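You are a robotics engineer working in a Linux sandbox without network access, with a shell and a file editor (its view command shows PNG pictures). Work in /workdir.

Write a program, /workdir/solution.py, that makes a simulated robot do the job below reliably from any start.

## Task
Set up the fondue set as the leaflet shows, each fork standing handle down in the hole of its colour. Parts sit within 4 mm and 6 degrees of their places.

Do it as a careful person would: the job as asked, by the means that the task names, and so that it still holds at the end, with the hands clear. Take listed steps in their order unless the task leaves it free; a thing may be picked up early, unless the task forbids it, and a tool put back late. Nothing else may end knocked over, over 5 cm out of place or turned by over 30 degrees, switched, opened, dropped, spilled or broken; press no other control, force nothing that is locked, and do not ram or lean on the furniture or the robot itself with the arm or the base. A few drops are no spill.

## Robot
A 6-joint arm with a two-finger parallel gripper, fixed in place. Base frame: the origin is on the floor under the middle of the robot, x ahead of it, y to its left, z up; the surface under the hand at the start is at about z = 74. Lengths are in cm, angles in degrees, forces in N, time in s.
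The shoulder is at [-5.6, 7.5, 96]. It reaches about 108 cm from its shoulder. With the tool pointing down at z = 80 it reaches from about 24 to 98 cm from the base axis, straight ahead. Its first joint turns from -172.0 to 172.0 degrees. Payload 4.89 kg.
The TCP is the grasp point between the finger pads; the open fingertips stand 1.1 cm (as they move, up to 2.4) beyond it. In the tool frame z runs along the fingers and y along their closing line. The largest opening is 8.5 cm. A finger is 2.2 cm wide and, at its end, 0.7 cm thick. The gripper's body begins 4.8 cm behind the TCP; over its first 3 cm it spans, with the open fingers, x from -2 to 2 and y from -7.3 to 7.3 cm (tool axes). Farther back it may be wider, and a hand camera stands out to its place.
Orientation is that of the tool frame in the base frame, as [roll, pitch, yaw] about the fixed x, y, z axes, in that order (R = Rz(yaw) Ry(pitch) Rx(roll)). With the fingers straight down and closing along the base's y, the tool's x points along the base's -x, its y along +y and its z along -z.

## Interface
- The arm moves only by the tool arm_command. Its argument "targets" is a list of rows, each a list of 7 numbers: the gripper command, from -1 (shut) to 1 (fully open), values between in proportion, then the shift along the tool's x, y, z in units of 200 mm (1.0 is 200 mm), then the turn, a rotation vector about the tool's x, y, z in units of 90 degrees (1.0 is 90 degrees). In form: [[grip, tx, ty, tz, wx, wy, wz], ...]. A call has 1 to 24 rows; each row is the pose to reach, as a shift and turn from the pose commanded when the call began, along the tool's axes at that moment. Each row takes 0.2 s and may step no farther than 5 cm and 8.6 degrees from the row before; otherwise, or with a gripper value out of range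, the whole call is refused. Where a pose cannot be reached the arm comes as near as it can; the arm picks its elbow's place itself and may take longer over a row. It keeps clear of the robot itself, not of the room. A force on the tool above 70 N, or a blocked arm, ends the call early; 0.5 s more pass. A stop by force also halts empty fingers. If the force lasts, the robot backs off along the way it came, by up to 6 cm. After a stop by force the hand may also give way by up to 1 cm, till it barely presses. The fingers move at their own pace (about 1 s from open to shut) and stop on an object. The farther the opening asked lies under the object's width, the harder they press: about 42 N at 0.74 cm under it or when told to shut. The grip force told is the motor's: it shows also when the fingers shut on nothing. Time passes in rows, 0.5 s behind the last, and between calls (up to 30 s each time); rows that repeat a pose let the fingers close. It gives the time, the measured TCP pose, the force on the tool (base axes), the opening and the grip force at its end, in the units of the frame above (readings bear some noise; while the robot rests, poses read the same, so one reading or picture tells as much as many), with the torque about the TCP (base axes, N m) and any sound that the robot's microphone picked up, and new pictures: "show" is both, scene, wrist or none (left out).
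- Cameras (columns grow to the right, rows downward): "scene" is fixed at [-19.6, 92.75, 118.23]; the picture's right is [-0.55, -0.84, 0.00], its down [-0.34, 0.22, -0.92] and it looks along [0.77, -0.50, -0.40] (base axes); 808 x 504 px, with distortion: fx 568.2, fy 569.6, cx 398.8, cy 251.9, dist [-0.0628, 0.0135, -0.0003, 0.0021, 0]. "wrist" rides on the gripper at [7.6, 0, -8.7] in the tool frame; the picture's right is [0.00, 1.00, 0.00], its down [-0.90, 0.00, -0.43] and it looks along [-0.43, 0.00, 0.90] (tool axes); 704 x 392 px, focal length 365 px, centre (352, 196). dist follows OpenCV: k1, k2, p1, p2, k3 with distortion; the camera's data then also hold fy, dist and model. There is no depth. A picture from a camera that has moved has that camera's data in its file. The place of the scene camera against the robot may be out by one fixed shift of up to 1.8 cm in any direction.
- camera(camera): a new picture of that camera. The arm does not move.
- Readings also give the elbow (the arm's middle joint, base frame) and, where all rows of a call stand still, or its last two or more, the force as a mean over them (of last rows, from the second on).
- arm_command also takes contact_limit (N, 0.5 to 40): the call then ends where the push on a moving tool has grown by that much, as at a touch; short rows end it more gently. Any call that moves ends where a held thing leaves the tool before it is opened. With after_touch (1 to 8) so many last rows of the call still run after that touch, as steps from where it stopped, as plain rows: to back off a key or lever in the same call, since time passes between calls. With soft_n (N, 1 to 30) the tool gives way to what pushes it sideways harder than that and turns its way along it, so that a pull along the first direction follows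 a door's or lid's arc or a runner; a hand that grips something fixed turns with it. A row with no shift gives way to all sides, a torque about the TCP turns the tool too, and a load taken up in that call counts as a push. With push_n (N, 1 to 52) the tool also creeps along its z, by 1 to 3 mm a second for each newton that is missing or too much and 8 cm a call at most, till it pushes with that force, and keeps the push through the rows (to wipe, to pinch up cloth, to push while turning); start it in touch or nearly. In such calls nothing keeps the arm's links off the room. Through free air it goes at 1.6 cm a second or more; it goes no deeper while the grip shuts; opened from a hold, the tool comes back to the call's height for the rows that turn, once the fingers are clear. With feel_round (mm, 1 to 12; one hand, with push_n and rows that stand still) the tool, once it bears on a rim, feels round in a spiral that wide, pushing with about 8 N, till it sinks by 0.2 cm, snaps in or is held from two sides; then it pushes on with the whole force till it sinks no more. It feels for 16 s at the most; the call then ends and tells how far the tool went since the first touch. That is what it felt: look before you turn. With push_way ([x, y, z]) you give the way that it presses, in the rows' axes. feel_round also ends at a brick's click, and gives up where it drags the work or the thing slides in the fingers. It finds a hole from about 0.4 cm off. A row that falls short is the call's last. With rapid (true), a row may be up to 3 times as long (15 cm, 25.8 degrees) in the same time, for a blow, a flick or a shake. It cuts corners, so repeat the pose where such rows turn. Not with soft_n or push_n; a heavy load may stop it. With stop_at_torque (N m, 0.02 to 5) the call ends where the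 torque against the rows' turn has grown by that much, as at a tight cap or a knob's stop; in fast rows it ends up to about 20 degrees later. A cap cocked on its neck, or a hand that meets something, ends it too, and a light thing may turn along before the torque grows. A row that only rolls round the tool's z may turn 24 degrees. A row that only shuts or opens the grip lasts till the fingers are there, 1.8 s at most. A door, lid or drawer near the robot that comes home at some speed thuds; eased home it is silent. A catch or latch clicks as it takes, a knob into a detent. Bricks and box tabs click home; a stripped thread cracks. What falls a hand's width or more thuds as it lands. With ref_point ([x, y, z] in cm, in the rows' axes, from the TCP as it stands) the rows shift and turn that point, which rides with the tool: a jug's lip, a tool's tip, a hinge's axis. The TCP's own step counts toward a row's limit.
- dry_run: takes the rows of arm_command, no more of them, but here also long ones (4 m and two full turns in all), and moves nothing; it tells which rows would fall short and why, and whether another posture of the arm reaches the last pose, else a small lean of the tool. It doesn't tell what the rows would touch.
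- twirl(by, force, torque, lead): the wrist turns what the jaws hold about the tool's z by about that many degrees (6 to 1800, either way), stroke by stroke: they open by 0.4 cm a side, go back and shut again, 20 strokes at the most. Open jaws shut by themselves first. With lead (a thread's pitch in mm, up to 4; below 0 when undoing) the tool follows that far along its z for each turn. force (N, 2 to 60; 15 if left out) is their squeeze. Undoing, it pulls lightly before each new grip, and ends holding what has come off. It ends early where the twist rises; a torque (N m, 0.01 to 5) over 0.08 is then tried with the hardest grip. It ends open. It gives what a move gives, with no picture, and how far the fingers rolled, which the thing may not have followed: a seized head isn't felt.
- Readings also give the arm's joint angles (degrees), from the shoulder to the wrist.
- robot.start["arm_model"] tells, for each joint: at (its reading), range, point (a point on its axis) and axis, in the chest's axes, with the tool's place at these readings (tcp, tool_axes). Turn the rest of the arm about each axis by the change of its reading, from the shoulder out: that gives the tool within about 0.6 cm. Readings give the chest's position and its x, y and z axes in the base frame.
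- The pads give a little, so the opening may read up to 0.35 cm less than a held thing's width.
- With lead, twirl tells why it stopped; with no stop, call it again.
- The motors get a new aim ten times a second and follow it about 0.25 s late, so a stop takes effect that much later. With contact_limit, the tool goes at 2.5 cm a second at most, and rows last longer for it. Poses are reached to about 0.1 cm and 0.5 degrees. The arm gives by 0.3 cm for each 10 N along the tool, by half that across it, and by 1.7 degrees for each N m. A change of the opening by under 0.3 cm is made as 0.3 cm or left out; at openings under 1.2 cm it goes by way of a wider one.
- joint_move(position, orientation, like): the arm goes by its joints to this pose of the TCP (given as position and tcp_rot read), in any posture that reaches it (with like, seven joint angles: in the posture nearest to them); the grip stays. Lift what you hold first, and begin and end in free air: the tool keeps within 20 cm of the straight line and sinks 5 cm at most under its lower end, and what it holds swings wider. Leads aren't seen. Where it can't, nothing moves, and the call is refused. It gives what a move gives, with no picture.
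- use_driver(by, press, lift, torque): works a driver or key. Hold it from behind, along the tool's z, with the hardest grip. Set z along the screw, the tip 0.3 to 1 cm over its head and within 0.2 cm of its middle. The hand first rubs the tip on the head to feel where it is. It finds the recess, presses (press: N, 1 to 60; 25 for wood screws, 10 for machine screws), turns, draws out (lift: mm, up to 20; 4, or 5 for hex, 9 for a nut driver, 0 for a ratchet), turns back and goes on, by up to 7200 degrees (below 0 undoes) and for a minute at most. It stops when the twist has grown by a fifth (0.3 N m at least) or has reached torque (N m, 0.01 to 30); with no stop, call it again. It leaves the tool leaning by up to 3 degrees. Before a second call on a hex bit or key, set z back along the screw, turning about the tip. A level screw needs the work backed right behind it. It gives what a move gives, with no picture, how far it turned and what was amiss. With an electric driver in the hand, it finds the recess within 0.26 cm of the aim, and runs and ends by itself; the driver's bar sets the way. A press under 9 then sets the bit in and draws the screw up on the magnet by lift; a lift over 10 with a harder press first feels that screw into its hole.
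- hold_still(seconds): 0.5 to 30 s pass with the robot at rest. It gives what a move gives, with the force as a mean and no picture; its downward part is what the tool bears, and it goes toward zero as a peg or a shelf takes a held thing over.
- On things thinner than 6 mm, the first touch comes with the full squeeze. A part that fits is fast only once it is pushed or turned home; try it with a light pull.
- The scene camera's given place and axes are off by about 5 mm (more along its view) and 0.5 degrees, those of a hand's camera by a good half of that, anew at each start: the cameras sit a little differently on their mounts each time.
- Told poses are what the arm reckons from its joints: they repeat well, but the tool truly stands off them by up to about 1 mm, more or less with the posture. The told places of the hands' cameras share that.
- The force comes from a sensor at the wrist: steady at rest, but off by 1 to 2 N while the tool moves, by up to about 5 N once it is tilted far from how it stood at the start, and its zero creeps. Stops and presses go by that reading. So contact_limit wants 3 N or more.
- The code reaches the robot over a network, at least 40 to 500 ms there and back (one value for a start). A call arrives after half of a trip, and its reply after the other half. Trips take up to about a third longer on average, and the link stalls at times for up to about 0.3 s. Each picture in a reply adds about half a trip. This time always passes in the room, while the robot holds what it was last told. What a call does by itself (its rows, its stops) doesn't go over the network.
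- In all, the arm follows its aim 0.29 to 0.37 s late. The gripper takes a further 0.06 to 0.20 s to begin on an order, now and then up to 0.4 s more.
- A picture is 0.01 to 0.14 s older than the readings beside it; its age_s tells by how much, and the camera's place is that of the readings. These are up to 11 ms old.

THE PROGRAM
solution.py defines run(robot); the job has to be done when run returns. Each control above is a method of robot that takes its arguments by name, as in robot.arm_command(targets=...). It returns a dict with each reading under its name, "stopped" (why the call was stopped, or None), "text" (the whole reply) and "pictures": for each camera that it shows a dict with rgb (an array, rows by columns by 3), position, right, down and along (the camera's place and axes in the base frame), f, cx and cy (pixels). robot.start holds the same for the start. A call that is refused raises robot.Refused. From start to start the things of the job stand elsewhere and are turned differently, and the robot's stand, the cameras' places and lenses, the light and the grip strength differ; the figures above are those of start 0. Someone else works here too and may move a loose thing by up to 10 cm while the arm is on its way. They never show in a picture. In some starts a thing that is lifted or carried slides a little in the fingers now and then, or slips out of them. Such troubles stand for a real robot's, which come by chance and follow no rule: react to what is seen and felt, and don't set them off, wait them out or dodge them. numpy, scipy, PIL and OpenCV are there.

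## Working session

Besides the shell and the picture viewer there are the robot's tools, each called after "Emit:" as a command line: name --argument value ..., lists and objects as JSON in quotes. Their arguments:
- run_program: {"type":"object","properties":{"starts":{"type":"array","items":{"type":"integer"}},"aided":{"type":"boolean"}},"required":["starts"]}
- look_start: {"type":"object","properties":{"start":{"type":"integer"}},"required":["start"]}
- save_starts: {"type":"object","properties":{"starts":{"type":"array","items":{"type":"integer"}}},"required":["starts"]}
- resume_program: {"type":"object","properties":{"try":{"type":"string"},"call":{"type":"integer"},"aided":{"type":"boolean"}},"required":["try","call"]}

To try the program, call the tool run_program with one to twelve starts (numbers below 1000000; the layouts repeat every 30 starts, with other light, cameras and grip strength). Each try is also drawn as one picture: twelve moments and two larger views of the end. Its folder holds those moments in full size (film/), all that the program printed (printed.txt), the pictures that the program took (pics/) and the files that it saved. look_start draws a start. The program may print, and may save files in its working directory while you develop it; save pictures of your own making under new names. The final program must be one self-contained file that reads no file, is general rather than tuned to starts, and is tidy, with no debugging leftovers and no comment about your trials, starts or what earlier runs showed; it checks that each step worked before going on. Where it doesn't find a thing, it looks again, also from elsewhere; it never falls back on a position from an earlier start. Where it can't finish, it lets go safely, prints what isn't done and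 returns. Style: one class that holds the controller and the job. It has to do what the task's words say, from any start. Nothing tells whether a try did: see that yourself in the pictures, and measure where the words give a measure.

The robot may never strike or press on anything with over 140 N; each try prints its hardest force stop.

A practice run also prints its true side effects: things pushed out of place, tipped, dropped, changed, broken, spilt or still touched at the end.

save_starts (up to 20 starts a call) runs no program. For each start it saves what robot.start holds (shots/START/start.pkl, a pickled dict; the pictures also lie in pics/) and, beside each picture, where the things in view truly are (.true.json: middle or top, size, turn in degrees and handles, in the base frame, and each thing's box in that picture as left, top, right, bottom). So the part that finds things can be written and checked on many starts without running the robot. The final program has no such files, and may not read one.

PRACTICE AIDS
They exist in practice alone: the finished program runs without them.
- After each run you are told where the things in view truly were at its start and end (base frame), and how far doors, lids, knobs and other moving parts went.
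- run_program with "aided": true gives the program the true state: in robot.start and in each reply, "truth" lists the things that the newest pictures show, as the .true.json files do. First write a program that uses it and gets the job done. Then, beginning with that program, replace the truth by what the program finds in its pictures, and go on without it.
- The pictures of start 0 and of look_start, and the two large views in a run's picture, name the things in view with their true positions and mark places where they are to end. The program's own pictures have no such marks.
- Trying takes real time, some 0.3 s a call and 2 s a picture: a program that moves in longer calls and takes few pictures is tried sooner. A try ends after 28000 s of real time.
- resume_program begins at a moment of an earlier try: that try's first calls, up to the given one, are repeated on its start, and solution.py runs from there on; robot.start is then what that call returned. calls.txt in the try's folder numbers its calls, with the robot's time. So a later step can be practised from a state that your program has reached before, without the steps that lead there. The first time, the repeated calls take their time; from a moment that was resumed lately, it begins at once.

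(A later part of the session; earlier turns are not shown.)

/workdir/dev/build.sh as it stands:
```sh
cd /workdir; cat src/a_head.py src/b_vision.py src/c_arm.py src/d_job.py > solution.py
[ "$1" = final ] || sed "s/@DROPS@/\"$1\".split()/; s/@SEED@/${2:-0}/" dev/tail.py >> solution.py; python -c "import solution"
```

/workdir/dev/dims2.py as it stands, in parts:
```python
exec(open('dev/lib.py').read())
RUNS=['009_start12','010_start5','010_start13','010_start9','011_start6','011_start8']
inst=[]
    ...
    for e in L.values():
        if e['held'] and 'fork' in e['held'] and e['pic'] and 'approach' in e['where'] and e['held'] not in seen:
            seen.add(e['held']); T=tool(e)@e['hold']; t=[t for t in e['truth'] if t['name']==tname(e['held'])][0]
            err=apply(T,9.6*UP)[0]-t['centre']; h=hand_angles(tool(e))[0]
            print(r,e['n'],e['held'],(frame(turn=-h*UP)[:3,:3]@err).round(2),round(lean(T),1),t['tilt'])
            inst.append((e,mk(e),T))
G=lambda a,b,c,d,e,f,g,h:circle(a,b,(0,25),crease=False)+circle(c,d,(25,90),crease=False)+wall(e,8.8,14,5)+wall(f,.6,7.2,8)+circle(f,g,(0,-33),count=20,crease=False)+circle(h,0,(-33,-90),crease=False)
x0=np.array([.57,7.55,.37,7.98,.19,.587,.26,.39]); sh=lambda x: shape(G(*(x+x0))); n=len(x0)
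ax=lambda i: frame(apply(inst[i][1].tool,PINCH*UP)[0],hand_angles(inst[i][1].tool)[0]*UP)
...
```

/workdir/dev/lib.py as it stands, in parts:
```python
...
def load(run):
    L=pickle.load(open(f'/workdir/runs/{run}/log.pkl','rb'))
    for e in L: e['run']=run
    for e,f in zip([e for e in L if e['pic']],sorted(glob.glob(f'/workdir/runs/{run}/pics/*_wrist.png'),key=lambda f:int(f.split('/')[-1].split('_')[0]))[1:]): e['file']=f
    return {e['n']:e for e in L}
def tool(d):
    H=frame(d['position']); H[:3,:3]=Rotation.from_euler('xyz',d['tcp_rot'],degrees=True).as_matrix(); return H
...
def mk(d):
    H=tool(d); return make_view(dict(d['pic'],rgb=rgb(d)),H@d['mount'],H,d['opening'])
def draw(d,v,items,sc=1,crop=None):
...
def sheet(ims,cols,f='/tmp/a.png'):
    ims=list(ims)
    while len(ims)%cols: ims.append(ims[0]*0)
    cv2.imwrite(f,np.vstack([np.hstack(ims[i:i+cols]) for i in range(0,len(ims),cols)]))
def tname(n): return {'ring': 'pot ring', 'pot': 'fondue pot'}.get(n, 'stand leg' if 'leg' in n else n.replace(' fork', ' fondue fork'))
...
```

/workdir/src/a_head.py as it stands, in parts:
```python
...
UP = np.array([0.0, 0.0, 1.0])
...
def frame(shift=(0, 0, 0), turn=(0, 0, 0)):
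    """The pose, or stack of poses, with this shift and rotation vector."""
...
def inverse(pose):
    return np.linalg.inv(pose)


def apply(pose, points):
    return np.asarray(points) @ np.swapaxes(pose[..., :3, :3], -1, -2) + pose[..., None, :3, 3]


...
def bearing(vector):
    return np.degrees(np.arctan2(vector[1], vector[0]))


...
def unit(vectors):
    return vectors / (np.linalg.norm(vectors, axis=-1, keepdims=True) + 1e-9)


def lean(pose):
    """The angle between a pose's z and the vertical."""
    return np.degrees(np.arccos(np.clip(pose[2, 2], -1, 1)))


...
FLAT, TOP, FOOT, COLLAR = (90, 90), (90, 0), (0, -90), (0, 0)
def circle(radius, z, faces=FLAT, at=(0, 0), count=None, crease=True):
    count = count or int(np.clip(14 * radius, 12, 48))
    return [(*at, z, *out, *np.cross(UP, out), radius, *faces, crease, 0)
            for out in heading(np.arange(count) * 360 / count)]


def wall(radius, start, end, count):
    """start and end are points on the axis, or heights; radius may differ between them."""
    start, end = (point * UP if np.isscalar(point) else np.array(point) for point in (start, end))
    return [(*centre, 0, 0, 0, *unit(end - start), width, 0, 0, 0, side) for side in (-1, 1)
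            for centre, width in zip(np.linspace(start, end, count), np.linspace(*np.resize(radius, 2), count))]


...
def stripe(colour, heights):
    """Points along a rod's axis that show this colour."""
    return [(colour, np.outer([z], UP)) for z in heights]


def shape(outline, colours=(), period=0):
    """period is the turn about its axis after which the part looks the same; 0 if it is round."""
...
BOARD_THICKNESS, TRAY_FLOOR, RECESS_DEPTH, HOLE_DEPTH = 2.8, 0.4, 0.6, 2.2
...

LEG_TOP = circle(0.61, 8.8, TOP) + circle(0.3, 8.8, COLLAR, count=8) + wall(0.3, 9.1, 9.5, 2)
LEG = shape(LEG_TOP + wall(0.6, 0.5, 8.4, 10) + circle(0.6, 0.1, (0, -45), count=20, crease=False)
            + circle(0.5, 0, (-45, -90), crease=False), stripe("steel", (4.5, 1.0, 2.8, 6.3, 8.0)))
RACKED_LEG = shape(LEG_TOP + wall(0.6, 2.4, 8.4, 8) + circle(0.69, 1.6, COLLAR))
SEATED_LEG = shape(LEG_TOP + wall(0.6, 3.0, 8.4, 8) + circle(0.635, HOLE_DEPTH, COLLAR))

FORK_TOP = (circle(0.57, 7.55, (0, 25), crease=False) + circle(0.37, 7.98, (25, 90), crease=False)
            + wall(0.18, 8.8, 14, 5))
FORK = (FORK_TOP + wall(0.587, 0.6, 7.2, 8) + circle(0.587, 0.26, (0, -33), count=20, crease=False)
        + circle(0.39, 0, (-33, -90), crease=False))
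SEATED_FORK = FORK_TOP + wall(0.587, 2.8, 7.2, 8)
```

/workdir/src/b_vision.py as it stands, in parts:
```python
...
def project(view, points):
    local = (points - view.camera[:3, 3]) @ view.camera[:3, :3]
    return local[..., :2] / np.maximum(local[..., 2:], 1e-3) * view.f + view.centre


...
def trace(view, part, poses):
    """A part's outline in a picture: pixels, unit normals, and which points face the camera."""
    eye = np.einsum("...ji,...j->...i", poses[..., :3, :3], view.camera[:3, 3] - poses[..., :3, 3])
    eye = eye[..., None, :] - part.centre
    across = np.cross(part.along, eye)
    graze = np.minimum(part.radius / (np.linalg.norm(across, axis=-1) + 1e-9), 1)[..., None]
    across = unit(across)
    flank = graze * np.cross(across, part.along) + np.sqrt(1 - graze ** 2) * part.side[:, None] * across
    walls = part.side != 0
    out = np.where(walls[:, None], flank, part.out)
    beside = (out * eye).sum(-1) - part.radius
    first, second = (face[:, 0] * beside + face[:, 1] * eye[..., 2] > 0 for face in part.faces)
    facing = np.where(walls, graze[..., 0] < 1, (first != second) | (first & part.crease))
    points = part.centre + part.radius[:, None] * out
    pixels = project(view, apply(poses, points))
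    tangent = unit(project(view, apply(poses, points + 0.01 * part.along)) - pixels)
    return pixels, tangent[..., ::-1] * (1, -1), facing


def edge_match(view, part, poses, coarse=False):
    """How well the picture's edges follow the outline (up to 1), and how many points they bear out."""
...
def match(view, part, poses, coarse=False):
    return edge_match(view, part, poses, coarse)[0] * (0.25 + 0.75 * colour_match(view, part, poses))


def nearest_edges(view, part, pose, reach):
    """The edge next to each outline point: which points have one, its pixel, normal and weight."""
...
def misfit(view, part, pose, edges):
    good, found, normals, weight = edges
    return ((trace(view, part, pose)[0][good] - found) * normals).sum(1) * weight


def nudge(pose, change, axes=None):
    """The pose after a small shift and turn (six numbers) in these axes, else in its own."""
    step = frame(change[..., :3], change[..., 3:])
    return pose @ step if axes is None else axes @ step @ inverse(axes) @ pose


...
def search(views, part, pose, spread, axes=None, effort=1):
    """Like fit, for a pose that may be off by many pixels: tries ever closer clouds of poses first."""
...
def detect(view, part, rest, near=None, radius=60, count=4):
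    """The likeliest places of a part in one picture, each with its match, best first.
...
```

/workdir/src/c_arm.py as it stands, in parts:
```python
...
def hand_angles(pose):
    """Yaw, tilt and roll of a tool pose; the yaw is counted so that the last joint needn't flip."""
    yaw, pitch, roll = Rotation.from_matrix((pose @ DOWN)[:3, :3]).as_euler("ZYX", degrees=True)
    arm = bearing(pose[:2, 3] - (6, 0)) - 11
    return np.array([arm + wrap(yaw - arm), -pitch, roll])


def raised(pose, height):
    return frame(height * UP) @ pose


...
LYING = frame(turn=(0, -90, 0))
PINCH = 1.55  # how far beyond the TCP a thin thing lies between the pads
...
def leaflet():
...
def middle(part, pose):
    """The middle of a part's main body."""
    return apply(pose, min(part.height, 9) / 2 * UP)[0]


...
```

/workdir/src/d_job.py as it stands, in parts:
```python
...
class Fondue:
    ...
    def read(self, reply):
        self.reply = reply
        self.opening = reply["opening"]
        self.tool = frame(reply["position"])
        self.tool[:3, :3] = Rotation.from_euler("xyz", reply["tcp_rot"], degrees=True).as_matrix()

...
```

View /tmp/a.png

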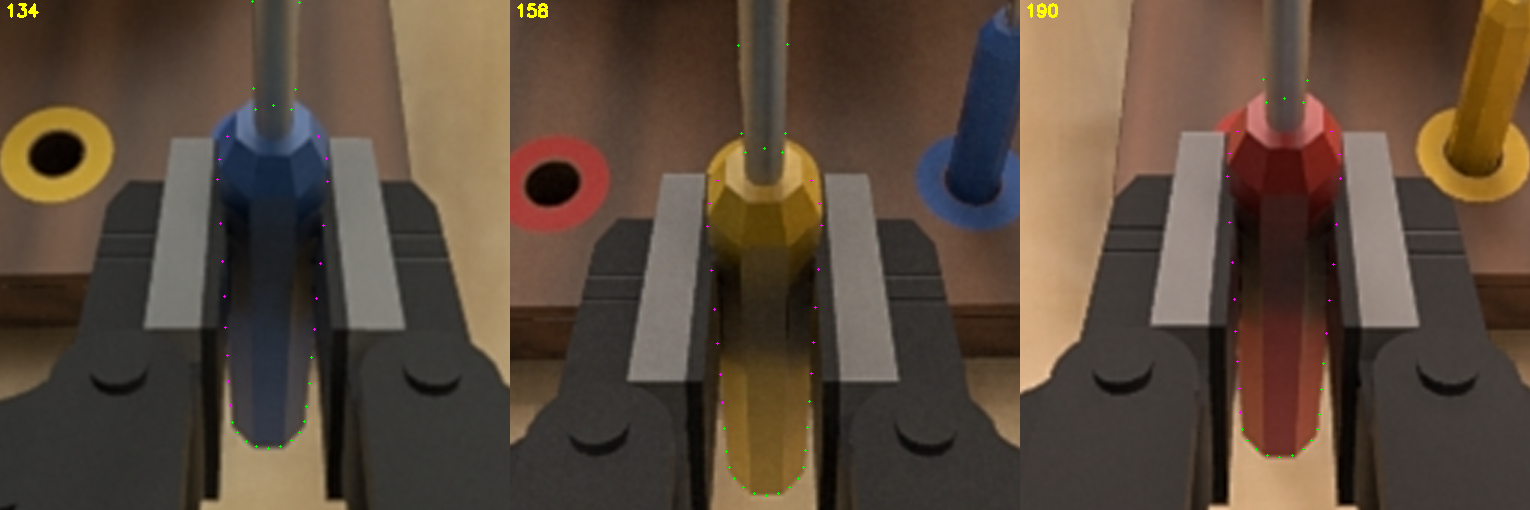

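```bash
cd /workdir && sed -i 's/^G=lambda.*/G=lambda a,b,c,d,e,f,g,h:circle(a,b,(0,25),count=16)+circle(c,d,(25,90),count=16)+wall(e,8.8,14,5)+wall(f,.6,7.2,8)+circle(f,g,(0,-33),count=20,crease=False)+circle(h,0,(-33,-90),crease=False)/; s/^x0=np.array(\[.57,7.55,.37,7.98,.19/x0=np.array([.56,7.45,.33,8.0,.2/; s/            print(r,e/            0 and print(r,e/' dev/dims2.py && sed -i "s/^inst=\[\]/inst=[]; FIX=lambda r,T: T if r.startswith('011') else raised(T,0.19)/; s/inst.append((e,mk(e),T))/inst.append((e,mk(e),FIX(r,T)))/" dev/dims2.py && python dev/dims2.py
```

```text
[0.593, 7.447, 0.388, 7.997, 0.207, 0.599, 0.225, 0.39] [0.62 0.37 0.66 0.64 0.63 0.63 0.64 0.62 0.64 0.63 0.62 0.62 0.62 0.65 0.68 0.57 0.7  0.63]
[ 0.01 -0.02 -0.    0.01 -0.04] [0.05 0.02 0.02 0.23 0.36]
```

View /tmp/a.png

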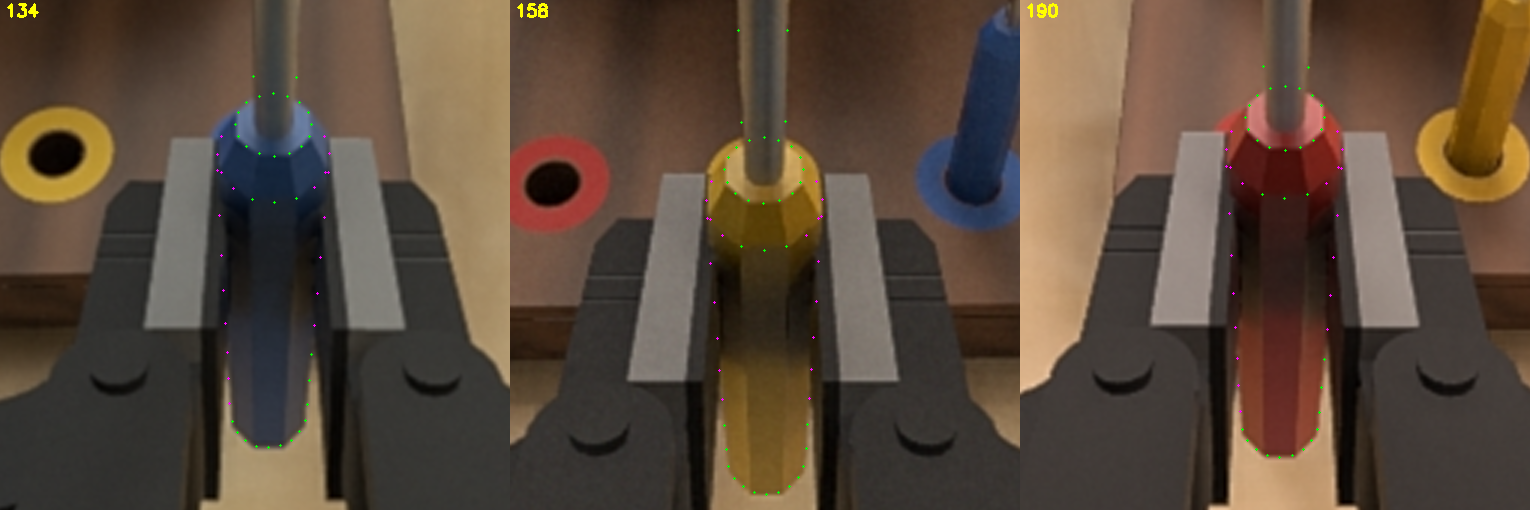

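```bash
cd /workdir && python - <<'E'
s=open('src/a_head.py').read()
i=s.index('LEG_TOP = ')
s=s[:i]+'''LEG_TOP = circle(0.61, 8.8, TOP) + circle(0.3, 8.8, COLLAR, count=8) + wall(0.3, 9.1, 9.5, 2)
LEG = shape(LEG_TOP + wall(0.6, 0.5, 8.4, 10) + circle(0.6, 0.1, (0, -45), count=20, crease=False)
            + circle(0.5, 0, (-45, -90), crease=False), stripe("steel", (4.5, 1.0, 2.8, 6.3, 8.0)))
RACKED_LEG = shape(LEG_TOP + wall(0.6, 2.4, 8.4, 8) + circle(0.69, 1.6, COLLAR))
SEATED_LEG = shape(LEG_TOP + wall(0.6, 3.0, 8.4, 8) + circle(0.635, HOLE_DEPTH, COLLAR))

FORK_TOP = circle(0.59, 7.45, (0, 25), count=16) + circle(0.385, 8.0, (25, 90), count=16) + wall(0.2, 8.8, 14, 5)
FORK = (FORK_TOP + wall(0.595, 0.6, 7.2, 8) + circle(0.595, 0.24, (0, -33), count=20, crease=False)
        + circle(0.39, 0, (-33, -90), crease=False))
SEATED_FORK = FORK_TOP + wall(0.595, 2.8, 7.2, 8)


'''
open('src/a_head.py','w').write(s)
E
cat > dev/tg.py <<'E'
exec(open('dev/lib.py').read())
RUNS=['009_start12','010_start5','010_start13','010_start9','011_start6','011_start8']
kind=sys.argv[1]; S={p.name:p for p in leaflet()}; rng=np.random.default_rng(1); res={0:[],1:[]}
for r in RUNS:
    L=load(r); seen=set()
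    for e in L.values():
        if e['held'] and kind in e['held'] and e['pic'] and 'approach' in e['where'] and e['held'] not in seen:
            seen.add(e['held']); T=tool(e)@e['hold']; v=mk(e); p=S[e['held']]; bare=shape(p.free.table)
            if kind=='fork' and not r.startswith('011'): T=raised(T,.19)
            h=hand_angles(v.tool)[0]; axes=frame(apply(v.tool,PINCH*UP)[0],h*UP); t=min([t for t in e['truth'] if t['name']==tname(p.name)],key=lambda t:np.linalg.norm(t['centre']-T[:3,3]))
            c=(-2.4 if p.name=='pot' else 0,0,p.height/2); R=frame(turn=-h*UP)[:3,:3]
            spread=np.array([0.25, 0.03, 0.35, 0.3, 1.5, 0.5 if p.rod else 1.5])
            ref=search([v],bare,T,spread,axes); D=inverse(axes)@ref@inverse(T)@axes
            out=[]
            for k in range(4):
                ch=np.array([rng.uniform(-.4,.4),0,rng.uniform(0,1.0),0,rng.uniform(-3,3),0])
                q=search([v],bare,nudge(T,ch,axes),spread,axes,effort=2); out.append((R@(q-ref)[:3,3])[[0,2]])
            print(r,e['n'],'e %.2f'%edge_match(v,bare,ref)[0],'foot d',R@(ref-T)[:3,3],'rot',Rotation.from_matrix(D[:3,:3]).as_rotvec(degrees=True).round(1),'mid err',R@(apply(ref,c)[0]-t['centre']),'| slid',*out)
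E
python dev/tg.py fork; python dev/tg.py leg
```

```text
009_start12 134 e 0.62 foot d [ 0.05 -0.05  0.18] rot [-0.2  0.5 -0. ] mid err [0.14 0.01 0.23] | slid [0.01 0.02] [0.02 0.05] [0.01 0.05] [0.02 0.05]
009_start12 157 e 0.64 foot d [-0.17 -0.06  0.23] rot [-0.2  0.   0. ] mid err [0.28 0.01 0.29] | slid [0.01 0.03] [ 0. -0.] [0.02 0.05] [0.05 0.14]
009_start12 177 e 0.66 foot d [ 0.07 -0.07 -0.02] rot [-0.3  0.1  0. ] mid err [ 0.09 -0.05  0.14] | slid [0.06 0.19] [0.01 0.03] [0.01 0.03] [0.06 0.21]
010_start5 137 e 0.66 foot d [ 0.16 -0.02  0.16] rot [-0.2 -0.2  0. ] mid err [ 0.06 -0.05  0.15] | slid [0.   0.01] [0.01 0.03] [0.01 0.04] [0.01 0.04]
010_start5 158 e 0.64 foot d [ 0.15 -0.03  0.16] rot [-0.3 -0.3 -0. ] mid err [ 0.07 -0.01  0.16] | slid [0.05 0.18] [0.02 0.07] [-0.  0.] [0.06 0.19]
010_start5 180 e 0.60 foot d [ 0.11 -0.01  0.18] rot [-0.1  0.   0. ] mid err [0.09 0.02 0.12] | slid [0.01 0.02] [-0.01 -0.04] [0.04 0.13] [0.03 0.09]
010_start13 154 e 0.64 foot d [ 0.04 -0.04 -0.  ] rot [ 0.1 -0.2 -0. ] mid err [-0.12 -0.13 -0.02] | slid [0.04 0.12] [0.02 0.06] [0.05 0.16] [0.01 0.03]
010_start13 171 e 0.61 foot d [0.1  0.   0.02] rot [ 0.4 -0.4  0. ] mid err [-0.07 -0.11  0.01] | slid [0.01 0.03] [-0. -0.] [0.   0.01] [-0. -0.]
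010_start13 190 e 0.64 foot d [ 0.05 -0.01  0.01] rot [ 0.3 -0.3  0. ] mid err [-0.08 -0.04  0.02] | slid [0.   0.01] [0.06 0.19] [0.06 0.2 ] [0.04 0.12]
010_start9 143 e 0.63 foot d [ 0.13 -0.03  0.13] rot [ 0.  0. -0.] mid err [ 0.17 -0.03  0.13] | slid [0.02 0.07] [0.   0.01] [0.01 0.03] [0.02 0.06]
010_start9 165 e 0.63 foot d [-0.01 -0.08  0.02] rot [-0.4 -0.6 -0. ] mid err [ 0.11 -0.01  0.04] | slid [0.02 0.07] [0.   0.02] [-0.  0.] [0.   0.02]
010_start9 184 e 0.61 foot d [ 0.12 -0.    0.13] rot [ 0.4 -0.1 -0. ] mid err [ 0.07 -0.01  0.11] | slid [0.03 0.1 ] [0.01 0.06] [0.   0.01] [0.01 0.02]
011_start6 140 e 0.63 foot d [-0.07  0.02 -0.08] rot [0.2 0.1 0. ] mid err [-0.06 -0.01 -0.1 ] | slid [0.04 0.14] [0.03 0.09] [0.03 0.11] [0.04 0.12]
011_start6 253 e 0.65 foot d [-0.    0.01  0.08] rot [0.1 0.4 0. ] mid err [-0.05 -0.03  0.06] | slid [0.   0.01] [0.01 0.03] [0.   0.02] [0.01 0.04]
011_start6 393 e 0.68 foot d [0.01 0.02 0.03] rot [ 0.2  0.3 -0. ] mid err [-0.   -0.05  0.06] | slid [0.01 0.05] [0.01 0.04] [-0.   -0.01] [0.01 0.05]
011_start8 144 e 0.61 foot d [0.   0.   0.03] rot [-0.   0.5  0. ] mid err [0.11 0.   0.04] | slid [ 0. -0.] [-0.01 -0.05] [0.01 0.03] [0.02 0.07]
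011_start8 303 e 0.70 foot d [ 0.08 -0.01  0.17] rot [-0.1  0.5  0. ] mid err [ 0.21 -0.04  0.11] | slid [0.01 0.03] [0.01 0.04] [0.01 0.03] [0.02 0.06]
011_start8 411 e 0.63 foot d [0.   0.01 0.2 ] rot [ 0.1  1.  -0. ] mid err [ 0.27 -0.02  0.18] | slid [0.01 0.06] [0.01 0.03] [0.01 0.06] [0.01 0.05]
009_start12 50 e 0.55 foot d [ 0.28 -0.03 -0.29] rot [-0.1 -0.1  0. ] mid err [ 0.28 -0.03 -0.2 ] | slid [-0.25  0.64] [ 0. -0.] [ 0.   -0.01] [-0.24  0.6 ]
009_start12 66 e 0.50 foot d [ 0.17 -0.05 -0.08] rot [-0.1 -0.9 -0. ] mid err [ 0.13 -0.02  0.03] | slid [-0.06  0.15] [-0.03  0.07] [-0.03  0.07] [-0.02  0.04]
009_start12 83 e 0.57 foot d [ 0.08 -0.01  0.19] rot [ 0.2 -1.8  0. ] mid err [-0.09 -0.05  0.22] | slid [ 0.01 -0.01] [ 0.01 -0.03] [ 0. -0.] [ 0.01 -0.03]
010_start5 56 e 0.60 foot d [ 0.13 -0.02  0.08] rot [-0.2 -1.1 -0. ] mid err [ 0.    0.04 -0.07] | slid [-0.02  0.06] [-0.07  0.16] [-0.01  0.03] [-0.01  0.03]
010_start5 71 e 0.51 foot d [ 0.13 -0.    0.01] rot [ 0.  -0.8  0. ] mid err [ 0.06  0.03 -0.06] | slid [-0.11  0.26] [ 0.02 -0.05] [-0.01  0.02] [-0.06  0.15]
010_start5 88 e 0.57 foot d [0.11 0.   0.03] rot [-0.  -1.2  0. ] mid err [ 0.03 -0.02  0.01] | slid [-0.02  0.03] [-0.11  0.24] [-0.08  0.18] [ 0.02 -0.05]
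010_start13 63 e 0.64 foot d [ 0.19 -0.03 -0.07] rot [ 0.1 -0.9 -0. ] mid err [-0.03  0.01 -0.11] | slid [-0.05  0.14] [-0.09  0.24] [ 0.   -0.01] [-0.13  0.34]
010_start13 79 e 0.54 foot d [ 0.21 -0.03 -0.05] rot [ 0.2 -0.8  0. ] mid err [-0.02 -0.08 -0.1 ] | slid [ 0.07 -0.17] [-0.05  0.14] [-0.01  0.04] [-0.11  0.28]
010_start13 98 e 0.56 foot d [ 0.12 -0.04  0.24] rot [ 0.  -1.7 -0. ] mid err [-0.2  -0.06  0.18] | slid [-0.03  0.09] [ 0. -0.] [ 0.01 -0.02] [-0.02  0.06]
010_start9 56 e 0.65 foot d [ 0.18 -0.04 -1.48] rot [ 0.  -1.2  0. ] mid err [0.01 0.02 0.03] | slid [-0.26  0.66] [-0.57  1.35] [-0.03  0.09] [-0.59  1.41]
010_start9 74 e 0.53 foot d [ 0.12 -0.01  0.11] rot [ 0.2 -1.4  0. ] mid err [-0.    0.    0.14] | slid [-0.04  0.09] [-0.04  0.09] [-0.05  0.11] [-0.03  0.08]
010_start9 93 e 0.57 foot d [0.16 0.03 0.18] rot [ 0.6 -2.4  0. ] mid err [-0.02 -0.07  0.12] | slid [ 0.01 -0.05] [ 0.02 -0.06] [-0.05  0.1 ] [-0.04  0.09]
011_start6 54 e 0.57 foot d [ 0.1   0.02 -0.01] rot [ 0.2 -0.6  0. ] mid err [-0.06  0.01 -0.06] | slid [-0.06  0.14] [-0.02  0.04] [-0.02  0.05] [ 0.01 -0.04]
011_start6 71 e 0.62 foot d [ 0.1  -0.03 -0.05] rot [-0.3 -0.6 -0. ] mid err [ 0.04  0.02 -0.11] | slid [-0.05  0.13] [ 0.01 -0.04] [-0.02  0.04] [-0.01  0.02]
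011_start6 86 e 0.57 foot d [0.03 0.02 0.09] rot [ 0.2 -1.1  0. ] mid err [-0.08  0.02 -0.02] | slid [-0.04  0.1 ] [-0.03  0.08] [-0.03  0.08] [-0.04  0.11]
011_start8 57 e 0.59 foot d [ 0.14 -0.   -0.14] rot [-0.1 -0.4 -0. ] mid err [ 0.08 -0.07 -0.11] | slid [-0.    0.01] [ 0.02 -0.04] [-0.   -0.01] [-0.01  0.02]
011_start8 74 e 0.62 foot d [ 0.11  0.01 -0.09] rot [ 0.  -0.4 -0. ] mid err [ 0.05 -0.1  -0.16] | slid [-0.07  0.19] [-0.01  0.03] [-0.01  0.02] [-0.02  0.06]
011_start8 92 e 0.57 foot d [ 0.11  0.02 -0.03] rot [ 0.1 -0.4  0. ] mid err [ 0.03 -0.01 -0.1 ] | slid [-0.01  0.02] [-0.04  0.12] [-0.05  0.13] [-0.01  0.02]
```

```bash
cd /workdir && cat > dev/th.py <<'E'
exec(open('dev/lib.py').read())
def ray_axes(view,part,pose):
    origin=middle(part,pose); ray=unit(view.camera[:3,3]-origin); across=unit(np.cross(ray,pose[:3,2 if part.rod else 0]))
    a=frame(origin); a[:3,:3]=np.c_[np.cross(across,ray),across,ray]; return a
L=load('011_start16'); p=leaflet()[2]
ims=[]
for ns in ((62,63,64),(111,112,113),(118,119,120)):
    V=[mk(L[n]) for n in ns]; res=[]
    t=[t for t in L[ns[1]]['truth'] if 'leg' in t['name'] and t['tilt']>30][0]
    for v in V:
        for m,pose in detect(v,LEG,raised(LYING,76),np.array(t['centre']),12,count=3):
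            ax=ray_axes(v,p,pose)
            for flip in (0,180):
                q=nudge(pose,np.array([0,0,0,0,0,flip]),ax)
                q=search(V,LEG,q,np.array([.6,.08,1.3,.1,14,1]),ax,effort=2)
                res.append(([match(u,LEG,q) for u in V],q))
    res.sort(key=lambda r:-np.mean(r[0]))
    print(t['centre'],t['tilt'])
    for m,q in res[:8]: print(np.array(m),apply(q,5*UP)[0],round(lean(q)),round(bearing(q[:2,2])))
    q=res[0][1]
    for n,v in zip(ns,V): ims.append(draw(L[n],v,[(LEG,q,(0,255,0))],3,(*project(v,apply(q,5*UP))[0],75)))
sheet(ims[:3]+ims[6:],3)
E
python dev/th.py
```

```text
[37.5, 51.1, 76.9] 65
[0.45 0.49 0.5 ] [36.52 51.64 76.51] 122 149
[0.52 0.31 0.35] [37.94 51.27 74.01] 103 -24
[0.45 0.36 0.36] [34.32 54.39 75.54] 91 152
[0.59 0.27 0.31] [34.21 54.38 74.42] 98 152
[0.49 0.36 0.31] [35.75 53.31 76.63] 95 -24
[0.44 0.37 0.33] [34.33 54.38 75.58] 95 151
[0.3  0.45 0.37] [34.74 45.64 74.64] 94 -117
[0.31 0.44 0.36] [33.24 60.18 75.29] 109 145
[37.5, 51.1, 76.9] 65
[0.6  0.46 0.62] [37.54 51.1  76.87] 65 -29
[0.59 0.45 0.63] [37.54 51.1  76.87] 65 -29
[0.44 0.46 0.54] [36.48 51.63 76.53] 121 150
[0.45 0.43 0.56] [36.48 51.64 76.53] 121 150
[0.44 0.43 0.56] [36.49 51.63 76.55] 121 150
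[0.42 0.42 0.56] [37.36 52.08 72.33] 129 -15
[0.24 0.51 0.54] [38.27 51.48 74.75] 97 -19
[0.6  0.29 0.35] [39.64 53.96 76.73] 93 -116
[33.8, 53.0, 75.2] 87
[0.53 0.56 0.51] [32.65 52.9  75.06] 95 170
[0.48 0.59 0.52] [33.55 53.08 73.52] 116 -3
[0.54 0.52 0.51] [32.63 52.89 75.13] 97 170
[0.51 0.53 0.52] [32.62 52.89 75.11] 97 169
[0.5  0.53 0.52] [32.63 52.89 75.11] 96 169
[0.53 0.53 0.49] [32.66 52.88 75.11] 94 170
[0.6  0.55 0.4 ] [33.61 53.12 73.54] 114 -7
[0.49 0.55 0.5 ] [32.66 52.89 75.09] 94 170
```

View /tmp/a.png

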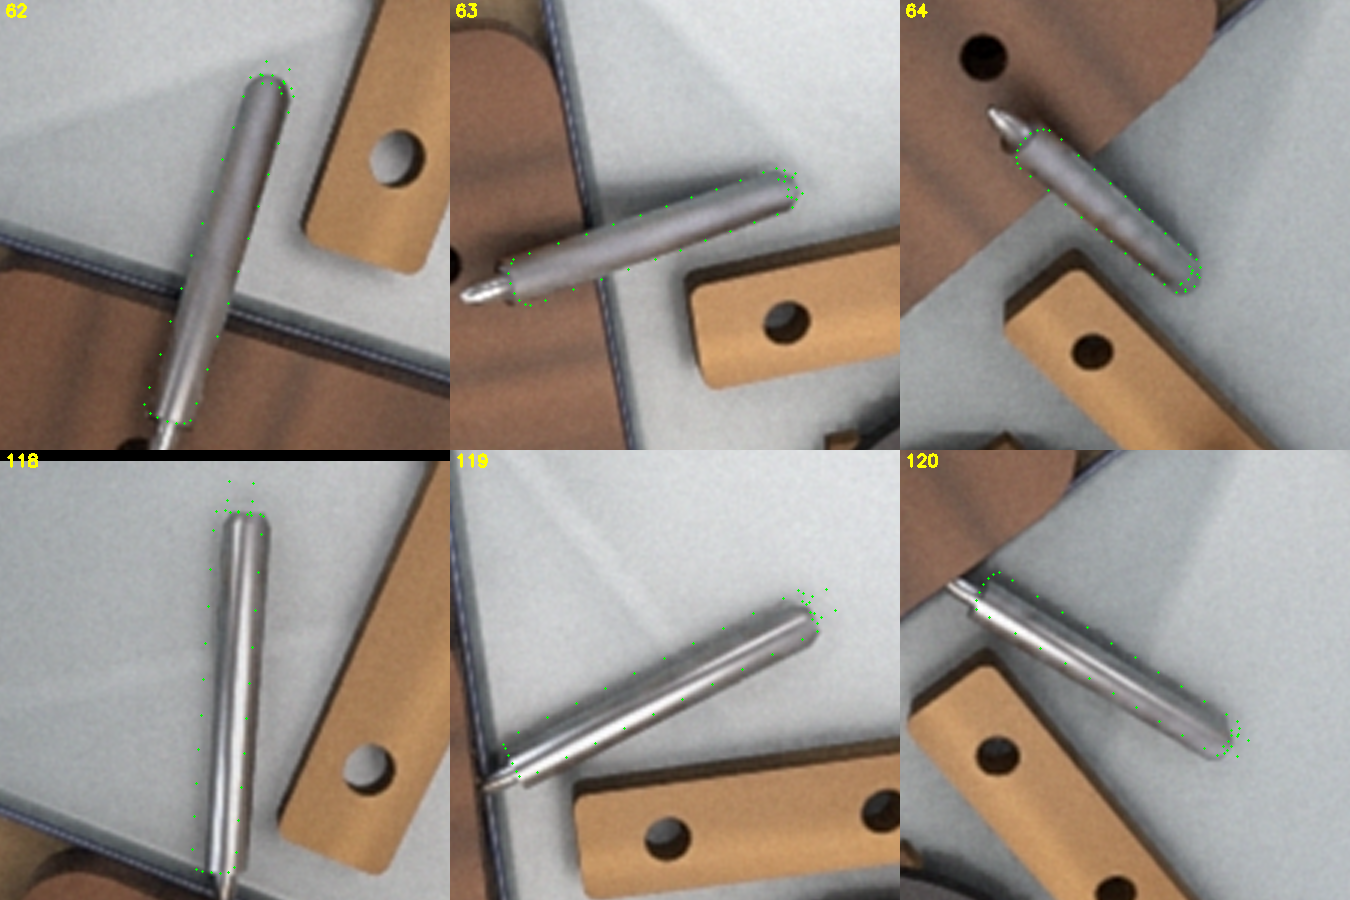

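```bash
cd /workdir && cat > dev/dims3.py <<'E'
exec(open('dev/lib.py').read())
L=load('011_start16')
def rod(c,ln,br): return frame(c,br*UP)@frame(turn=(0,ln,0))@frame(-5*UP)
inst=[([L[n] for n in ns],[mk(L[n]) for n in ns],T) for ns,T in (((62,63,64),rod((37.54,51.1,76.87),65,-29)),((111,112,113),rod((37.54,51.1,76.87),65,-29)),((118,119,120),rod((33.8,53.0,75.22),87,-8)))]
def G(a,b,c,d,e,f,g,h): return (wall(.6,.6,8.4,8)+circle(.6,8.8,TOP,count=16)+wall(a,8.95,9.4,4)+wall((b,c),9.55,9.9,4)+circle(d,e,(25,90),count=8,crease=False)
  +circle(.6,f,(0,-33),count=16,crease=False)+circle(g,0,(-33,-90),count=16,crease=False)+wall((.45,.56),.07,.24,2))
x0=np.array([.3,.27,.15,.1,10,.3,.4,0]); sh=lambda x: shape(G(*(x+x0))); n=len(x0)
for i,I in enumerate(inst):
    inst[i]=(I[0],I[1],search(I[1],sh(0),I[2],np.array([.1,.1,.1,1.5,1.5,1.5]),frame(apply(I[2],5*UP)[0])))
pose=lambda x,i:nudge(inst[i][2],np.r_[x[n+5*i:n+5*i+5],0])
x=np.zeros(n+5*len(inst))
for reach in (2.5,2,1.5):
    s=sh(x[:n]); E=[[nearest_edges(v,s,pose(x,i),reach) for v in I[1]] for i,I in enumerate(inst)]
    def err(x):
        s=sh(x[:n]); e=np.concatenate([misfit(v,s,pose(x,i),e) for i,I in enumerate(inst) for v,e in zip(I[1],E[i])])/(0.2*reach)
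        return np.r_[np.sign(e)*np.sqrt(np.log1p(e*e)),x[:n]/0.1,x[n:]/np.tile([.1,.1,.1,1,1],len(inst))]
    x=least_squares(err,x,max_nfev=6).x
s=sh(x[:n]); print((x[:n]+x0).round(3).tolist(),np.array([edge_match(v,s,pose(x,i))[0] for i,I in enumerate(inst) for v in I[1]]))
for i in range(3): print(apply(pose(x,i),5*UP),lean(pose(x,i)))
sheet([draw(e,v,[(s,pose(x,i),(0,255,0))],3.5,(*project(v,apply(pose(x,i),5*UP))[0],72)) for i in (0,2) for e,v in zip(*inst[i][:2])],3)
E
python dev/dims3.py
```

```text
[0.193, 0.195, 0.148, 0.021, 9.98, 0.353, 0.41, 0.0] [0.5  0.57 0.56 0.65 0.55 0.56 0.56 0.41 0.39]
[[37.56 51.1  76.95]] 65.4624185347301
[[37.49 51.1  76.94]] 65.74842350632811
[[33.86 52.97 75.22]] 87.47439334628476
```

View /tmp/a.png

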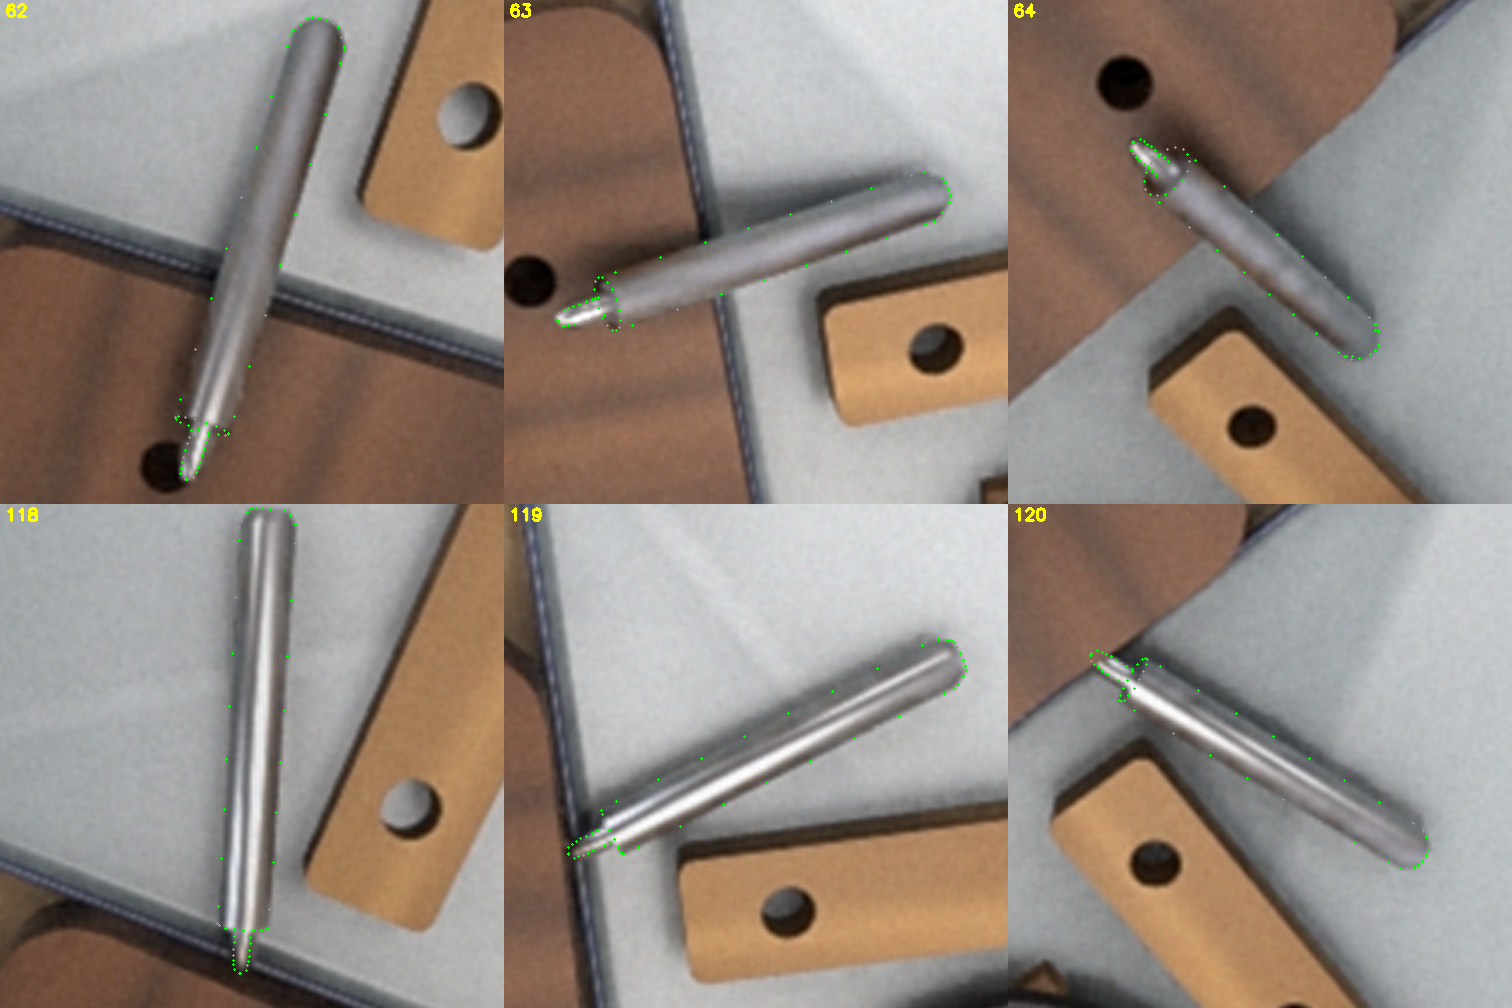

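```bash
cd /workdir && python - <<'E'
s=open('src/b_vision.py').read()
s=s.replace('''    facing = np.where(walls, graze[..., 0] < 1, (first != second) | (first & part.crease))
''','''    end_on = abs((unit(eye) * part.along).sum(-1)) > 0.85
    facing = np.where(walls, graze[..., 0] < 1, ((first != second) | (first & part.crease)) & ~end_on)
''')
open('src/b_vision.py','w').write(s)
s=open('src/a_head.py').read()
i=s.index('LEG = shape(LEG_TOP'); j=s.index('RACKED_LEG')
s=s[:i]+'''LEG = shape(circle(0.6, 8.8, TOP, count=16) + wall(0.27, 8.95, 9.35, 3) + wall((0.24, 0.14), 9.5, 9.9, 3)
            + wall(0.6, 0.6, 8.4, 10) + circle(0.6, 0.33, (0, -30), count=16, crease=False)
            + circle(0.41, 0, (-30, -90), count=16, crease=False), stripe("steel", (4.5, 1.0, 2.8, 6.3, 8.0)))
'''+s[j:]
open('src/a_head.py','w').write(s)
E
sed -i 's/\[.6,.08,1.3,.1,14,1\]/[.6,.15,1.3,.1,14,1.5]/; s/res\[:8\]/res[:7]/' dev/th.py; python dev/th.py; python dev/tg.py leg | cut -c1-150
```

```text
[37.5, 51.1, 76.9] 65
[0.54 0.61 0.59] [37.56 51.1  76.92] 65 -29
[0.39 0.62 0.53] [36.95 51.62 76.1 ] 131 144
[0.48 0.52 0.48] [34.32 54.37 75.57] 90 153
[0.48 0.52 0.47] [34.34 54.41 75.42] 93 152
[0.48 0.52 0.48] [34.32 54.39 75.53] 90 153
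[0.54 0.48 0.44] [36.99 51.51 75.88] 133 149
[0.71 0.26 0.42] [37.93 51.12 75.34] 85 -27
[37.5, 51.1, 76.9] 65
[0.69 0.59 0.62] [37.49 51.1  76.93] 66 -29
[0.68 0.59 0.62] [37.49 51.1  76.91] 66 -29
[0.46 0.53 0.6 ] [37.69 51.39 75.28] 143 141
[0.48 0.5  0.56] [37.38 51.14 77.  ] 116 151
[0.64 0.42 0.41] [40.34 55.6  76.96] 94 62
[0.44 0.48 0.5 ] [34.38 54.33 75.54] 94 151
[0.45 0.48 0.49] [34.46 54.39 75.22] 99 150
[33.8, 53.0, 75.2] 87
[0.69 0.58 0.36] [33.65 53.09 73.69] 111 -8
[0.51 0.61 0.5 ] [33.88 52.76 74.52] 115 167
[0.42 0.68 0.48] [33.49 53.3  73.32] 117 1
[0.49 0.51 0.49] [33.03 52.67 75.62] 124 161
[0.45 0.48 0.47] [33.91 54.34 75.12] 96 145
[0.36 0.52 0.48] [32.61 55.07 76.45] 114 144
[0.35 0.47 0.5 ] [34.05 54.04 76.88] 87 147
009_start12 50 e 0.55 foot d [ 0.23 -0.03 -0.43] rot [-0.4  0.9  0. ] mid err [ 0.31 -0.01 -0.34] | slid [-0.11  0.28] [ 0. -0.] [-0.    0.01] [-0.11 
009_start12 66 e 0.49 foot d [ 0.04 -0.06 -0.02] rot [-0.4 -0.3 -0. ] mid err [ 0.06 -0.01  0.09] | slid [-0.25  0.64] [-0.    0.01] [-0.  0.] [ 0.01 
009_start12 83 e 0.58 foot d [ 0.14 -0.01 -0.23] rot [-0.3  0.2  0. ] mid err [ 0.15 -0.01 -0.19] | slid [-0.07  0.18] [-0.  0.] [-0.01  0.03] [-0.01 
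010_start5 56 e 0.62 foot d [ 0.15 -0.01 -0.23] rot [ 0.3  0.6 -0. ] mid err [ 0.17  0.01 -0.38] | slid [-0.09  0.21] [-0.08  0.19] [ 0.02 -0.04] [-0.
010_start5 71 e 0.52 foot d [-0.02  0.    0.12] rot [ 0.3 -0.4  0. ] mid err [-0.05  0.01  0.05] | slid [-0.03  0.07] [ 0.11 -0.26] [-0.    0.01] [-0.
010_start5 88 e 0.57 foot d [ 0.1   0.   -0.19] rot [-0.4  0.4  0. ] mid err [ 0.16  0.01 -0.21] | slid [-0.02  0.04] [-0.15  0.36] [-0.16  0.39] [ 0.
010_start13 63 e 0.60 foot d [ 0.18 -0.04 -0.33] rot [-0.2  0.7  0. ] mid err [ 0.1   0.03 -0.37] | slid [ 0.02 -0.06] [-0.12  0.32] [-0.1   0.28] [-0
010_start13 79 e 0.56 foot d [ 0.18 -0.04 -0.19] rot [-0.3  0.3  0. ] mid err [ 0.05 -0.05 -0.24] | slid [ 0.05 -0.15] [-0.08  0.2 ] [-0.04  0.09] [-0
010_start13 98 e 0.60 foot d [ 0.14 -0.03 -0.07] rot [ 0.4 -0.  -0. ] mid err [-0.03 -0.08 -0.13] | slid [-0.07  0.18] [-0.05  0.13] [-0.02  0.05] [-0
010_start9 56 e 0.43 foot d [-0.25 -0.02 -0.66] rot [ 0.1 -0.4  0. ] mid err [-0.35  0.03  0.85] | slid [ 0.03 -0.08] [ 0.18 -0.42] [ 0.2  -0.44] [-0.
010_start9 74 e 0.54 foot d [ 0.06 -0.02  0.01] rot [-0.2 -0.3 -0. ] mid err [0.02 0.02 0.04] | slid [-0.03  0.07] [-0.05  0.11] [-0.05  0.11] [-0.03 
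010_start9 93 e 0.56 foot d [ 0.15  0.03 -0.03] rot [ 0.2 -1.   0. ] mid err [ 0.09 -0.04 -0.08] | slid [ 0.03 -0.1 ] [-0.   -0.01] [-0.03  0.07] [-0.
011_start6 54 e 0.58 foot d [-0.02  0.02  0.03] rot [-0.1 -0.1 -0. ] mid err [-0.14  0.03 -0.02] | slid [-0.01  0.04] [ 0.01 -0.03] [-0.    0.01] [ 0.
011_start6 71 e 0.56 foot d [-0.   -0.02 -0.05] rot [ 0.   0.2 -0. ] mid err [ 0.   -0.   -0.12] | slid [-0.02  0.07] [ 0.08 -0.22] [0. 0.] [-0.   -0.
011_start6 86 e 0.61 foot d [ 0.07  0.03 -0.25] rot [ 0.6  0.8 -0. ] mid err [ 0.12 -0.   -0.36] | slid [-0.13  0.31] [-0.07  0.17] [-0.12  0.31] [-0.
011_start8 57 e 0.60 foot d [ 0.08 -0.   -0.25] rot [ 0.2  0.8 -0. ] mid err [ 0.12 -0.09 -0.23] | slid [-0.01  0.03] [ 0.   -0.01] [ 0.02 -0.05] [-0.
011_start8 74 e 0.62 foot d [ 0.06  0.02 -0.29] rot [ 0.4  1.2 -0. ] mid err [ 0.13 -0.12 -0.36] | slid [-0.05  0.22] [-0.    0.01] [-0.01  0.04] [-0.
011_start8 92 e 0.59 foot d [ 0.07  0.01 -0.15] rot [-0.2  0.6  0. ] mid err [ 0.08  0.01 -0.23] | slid [-0.04  0.11] [-0.1   0.25] [-0.15  0.4 ] [-0.
```

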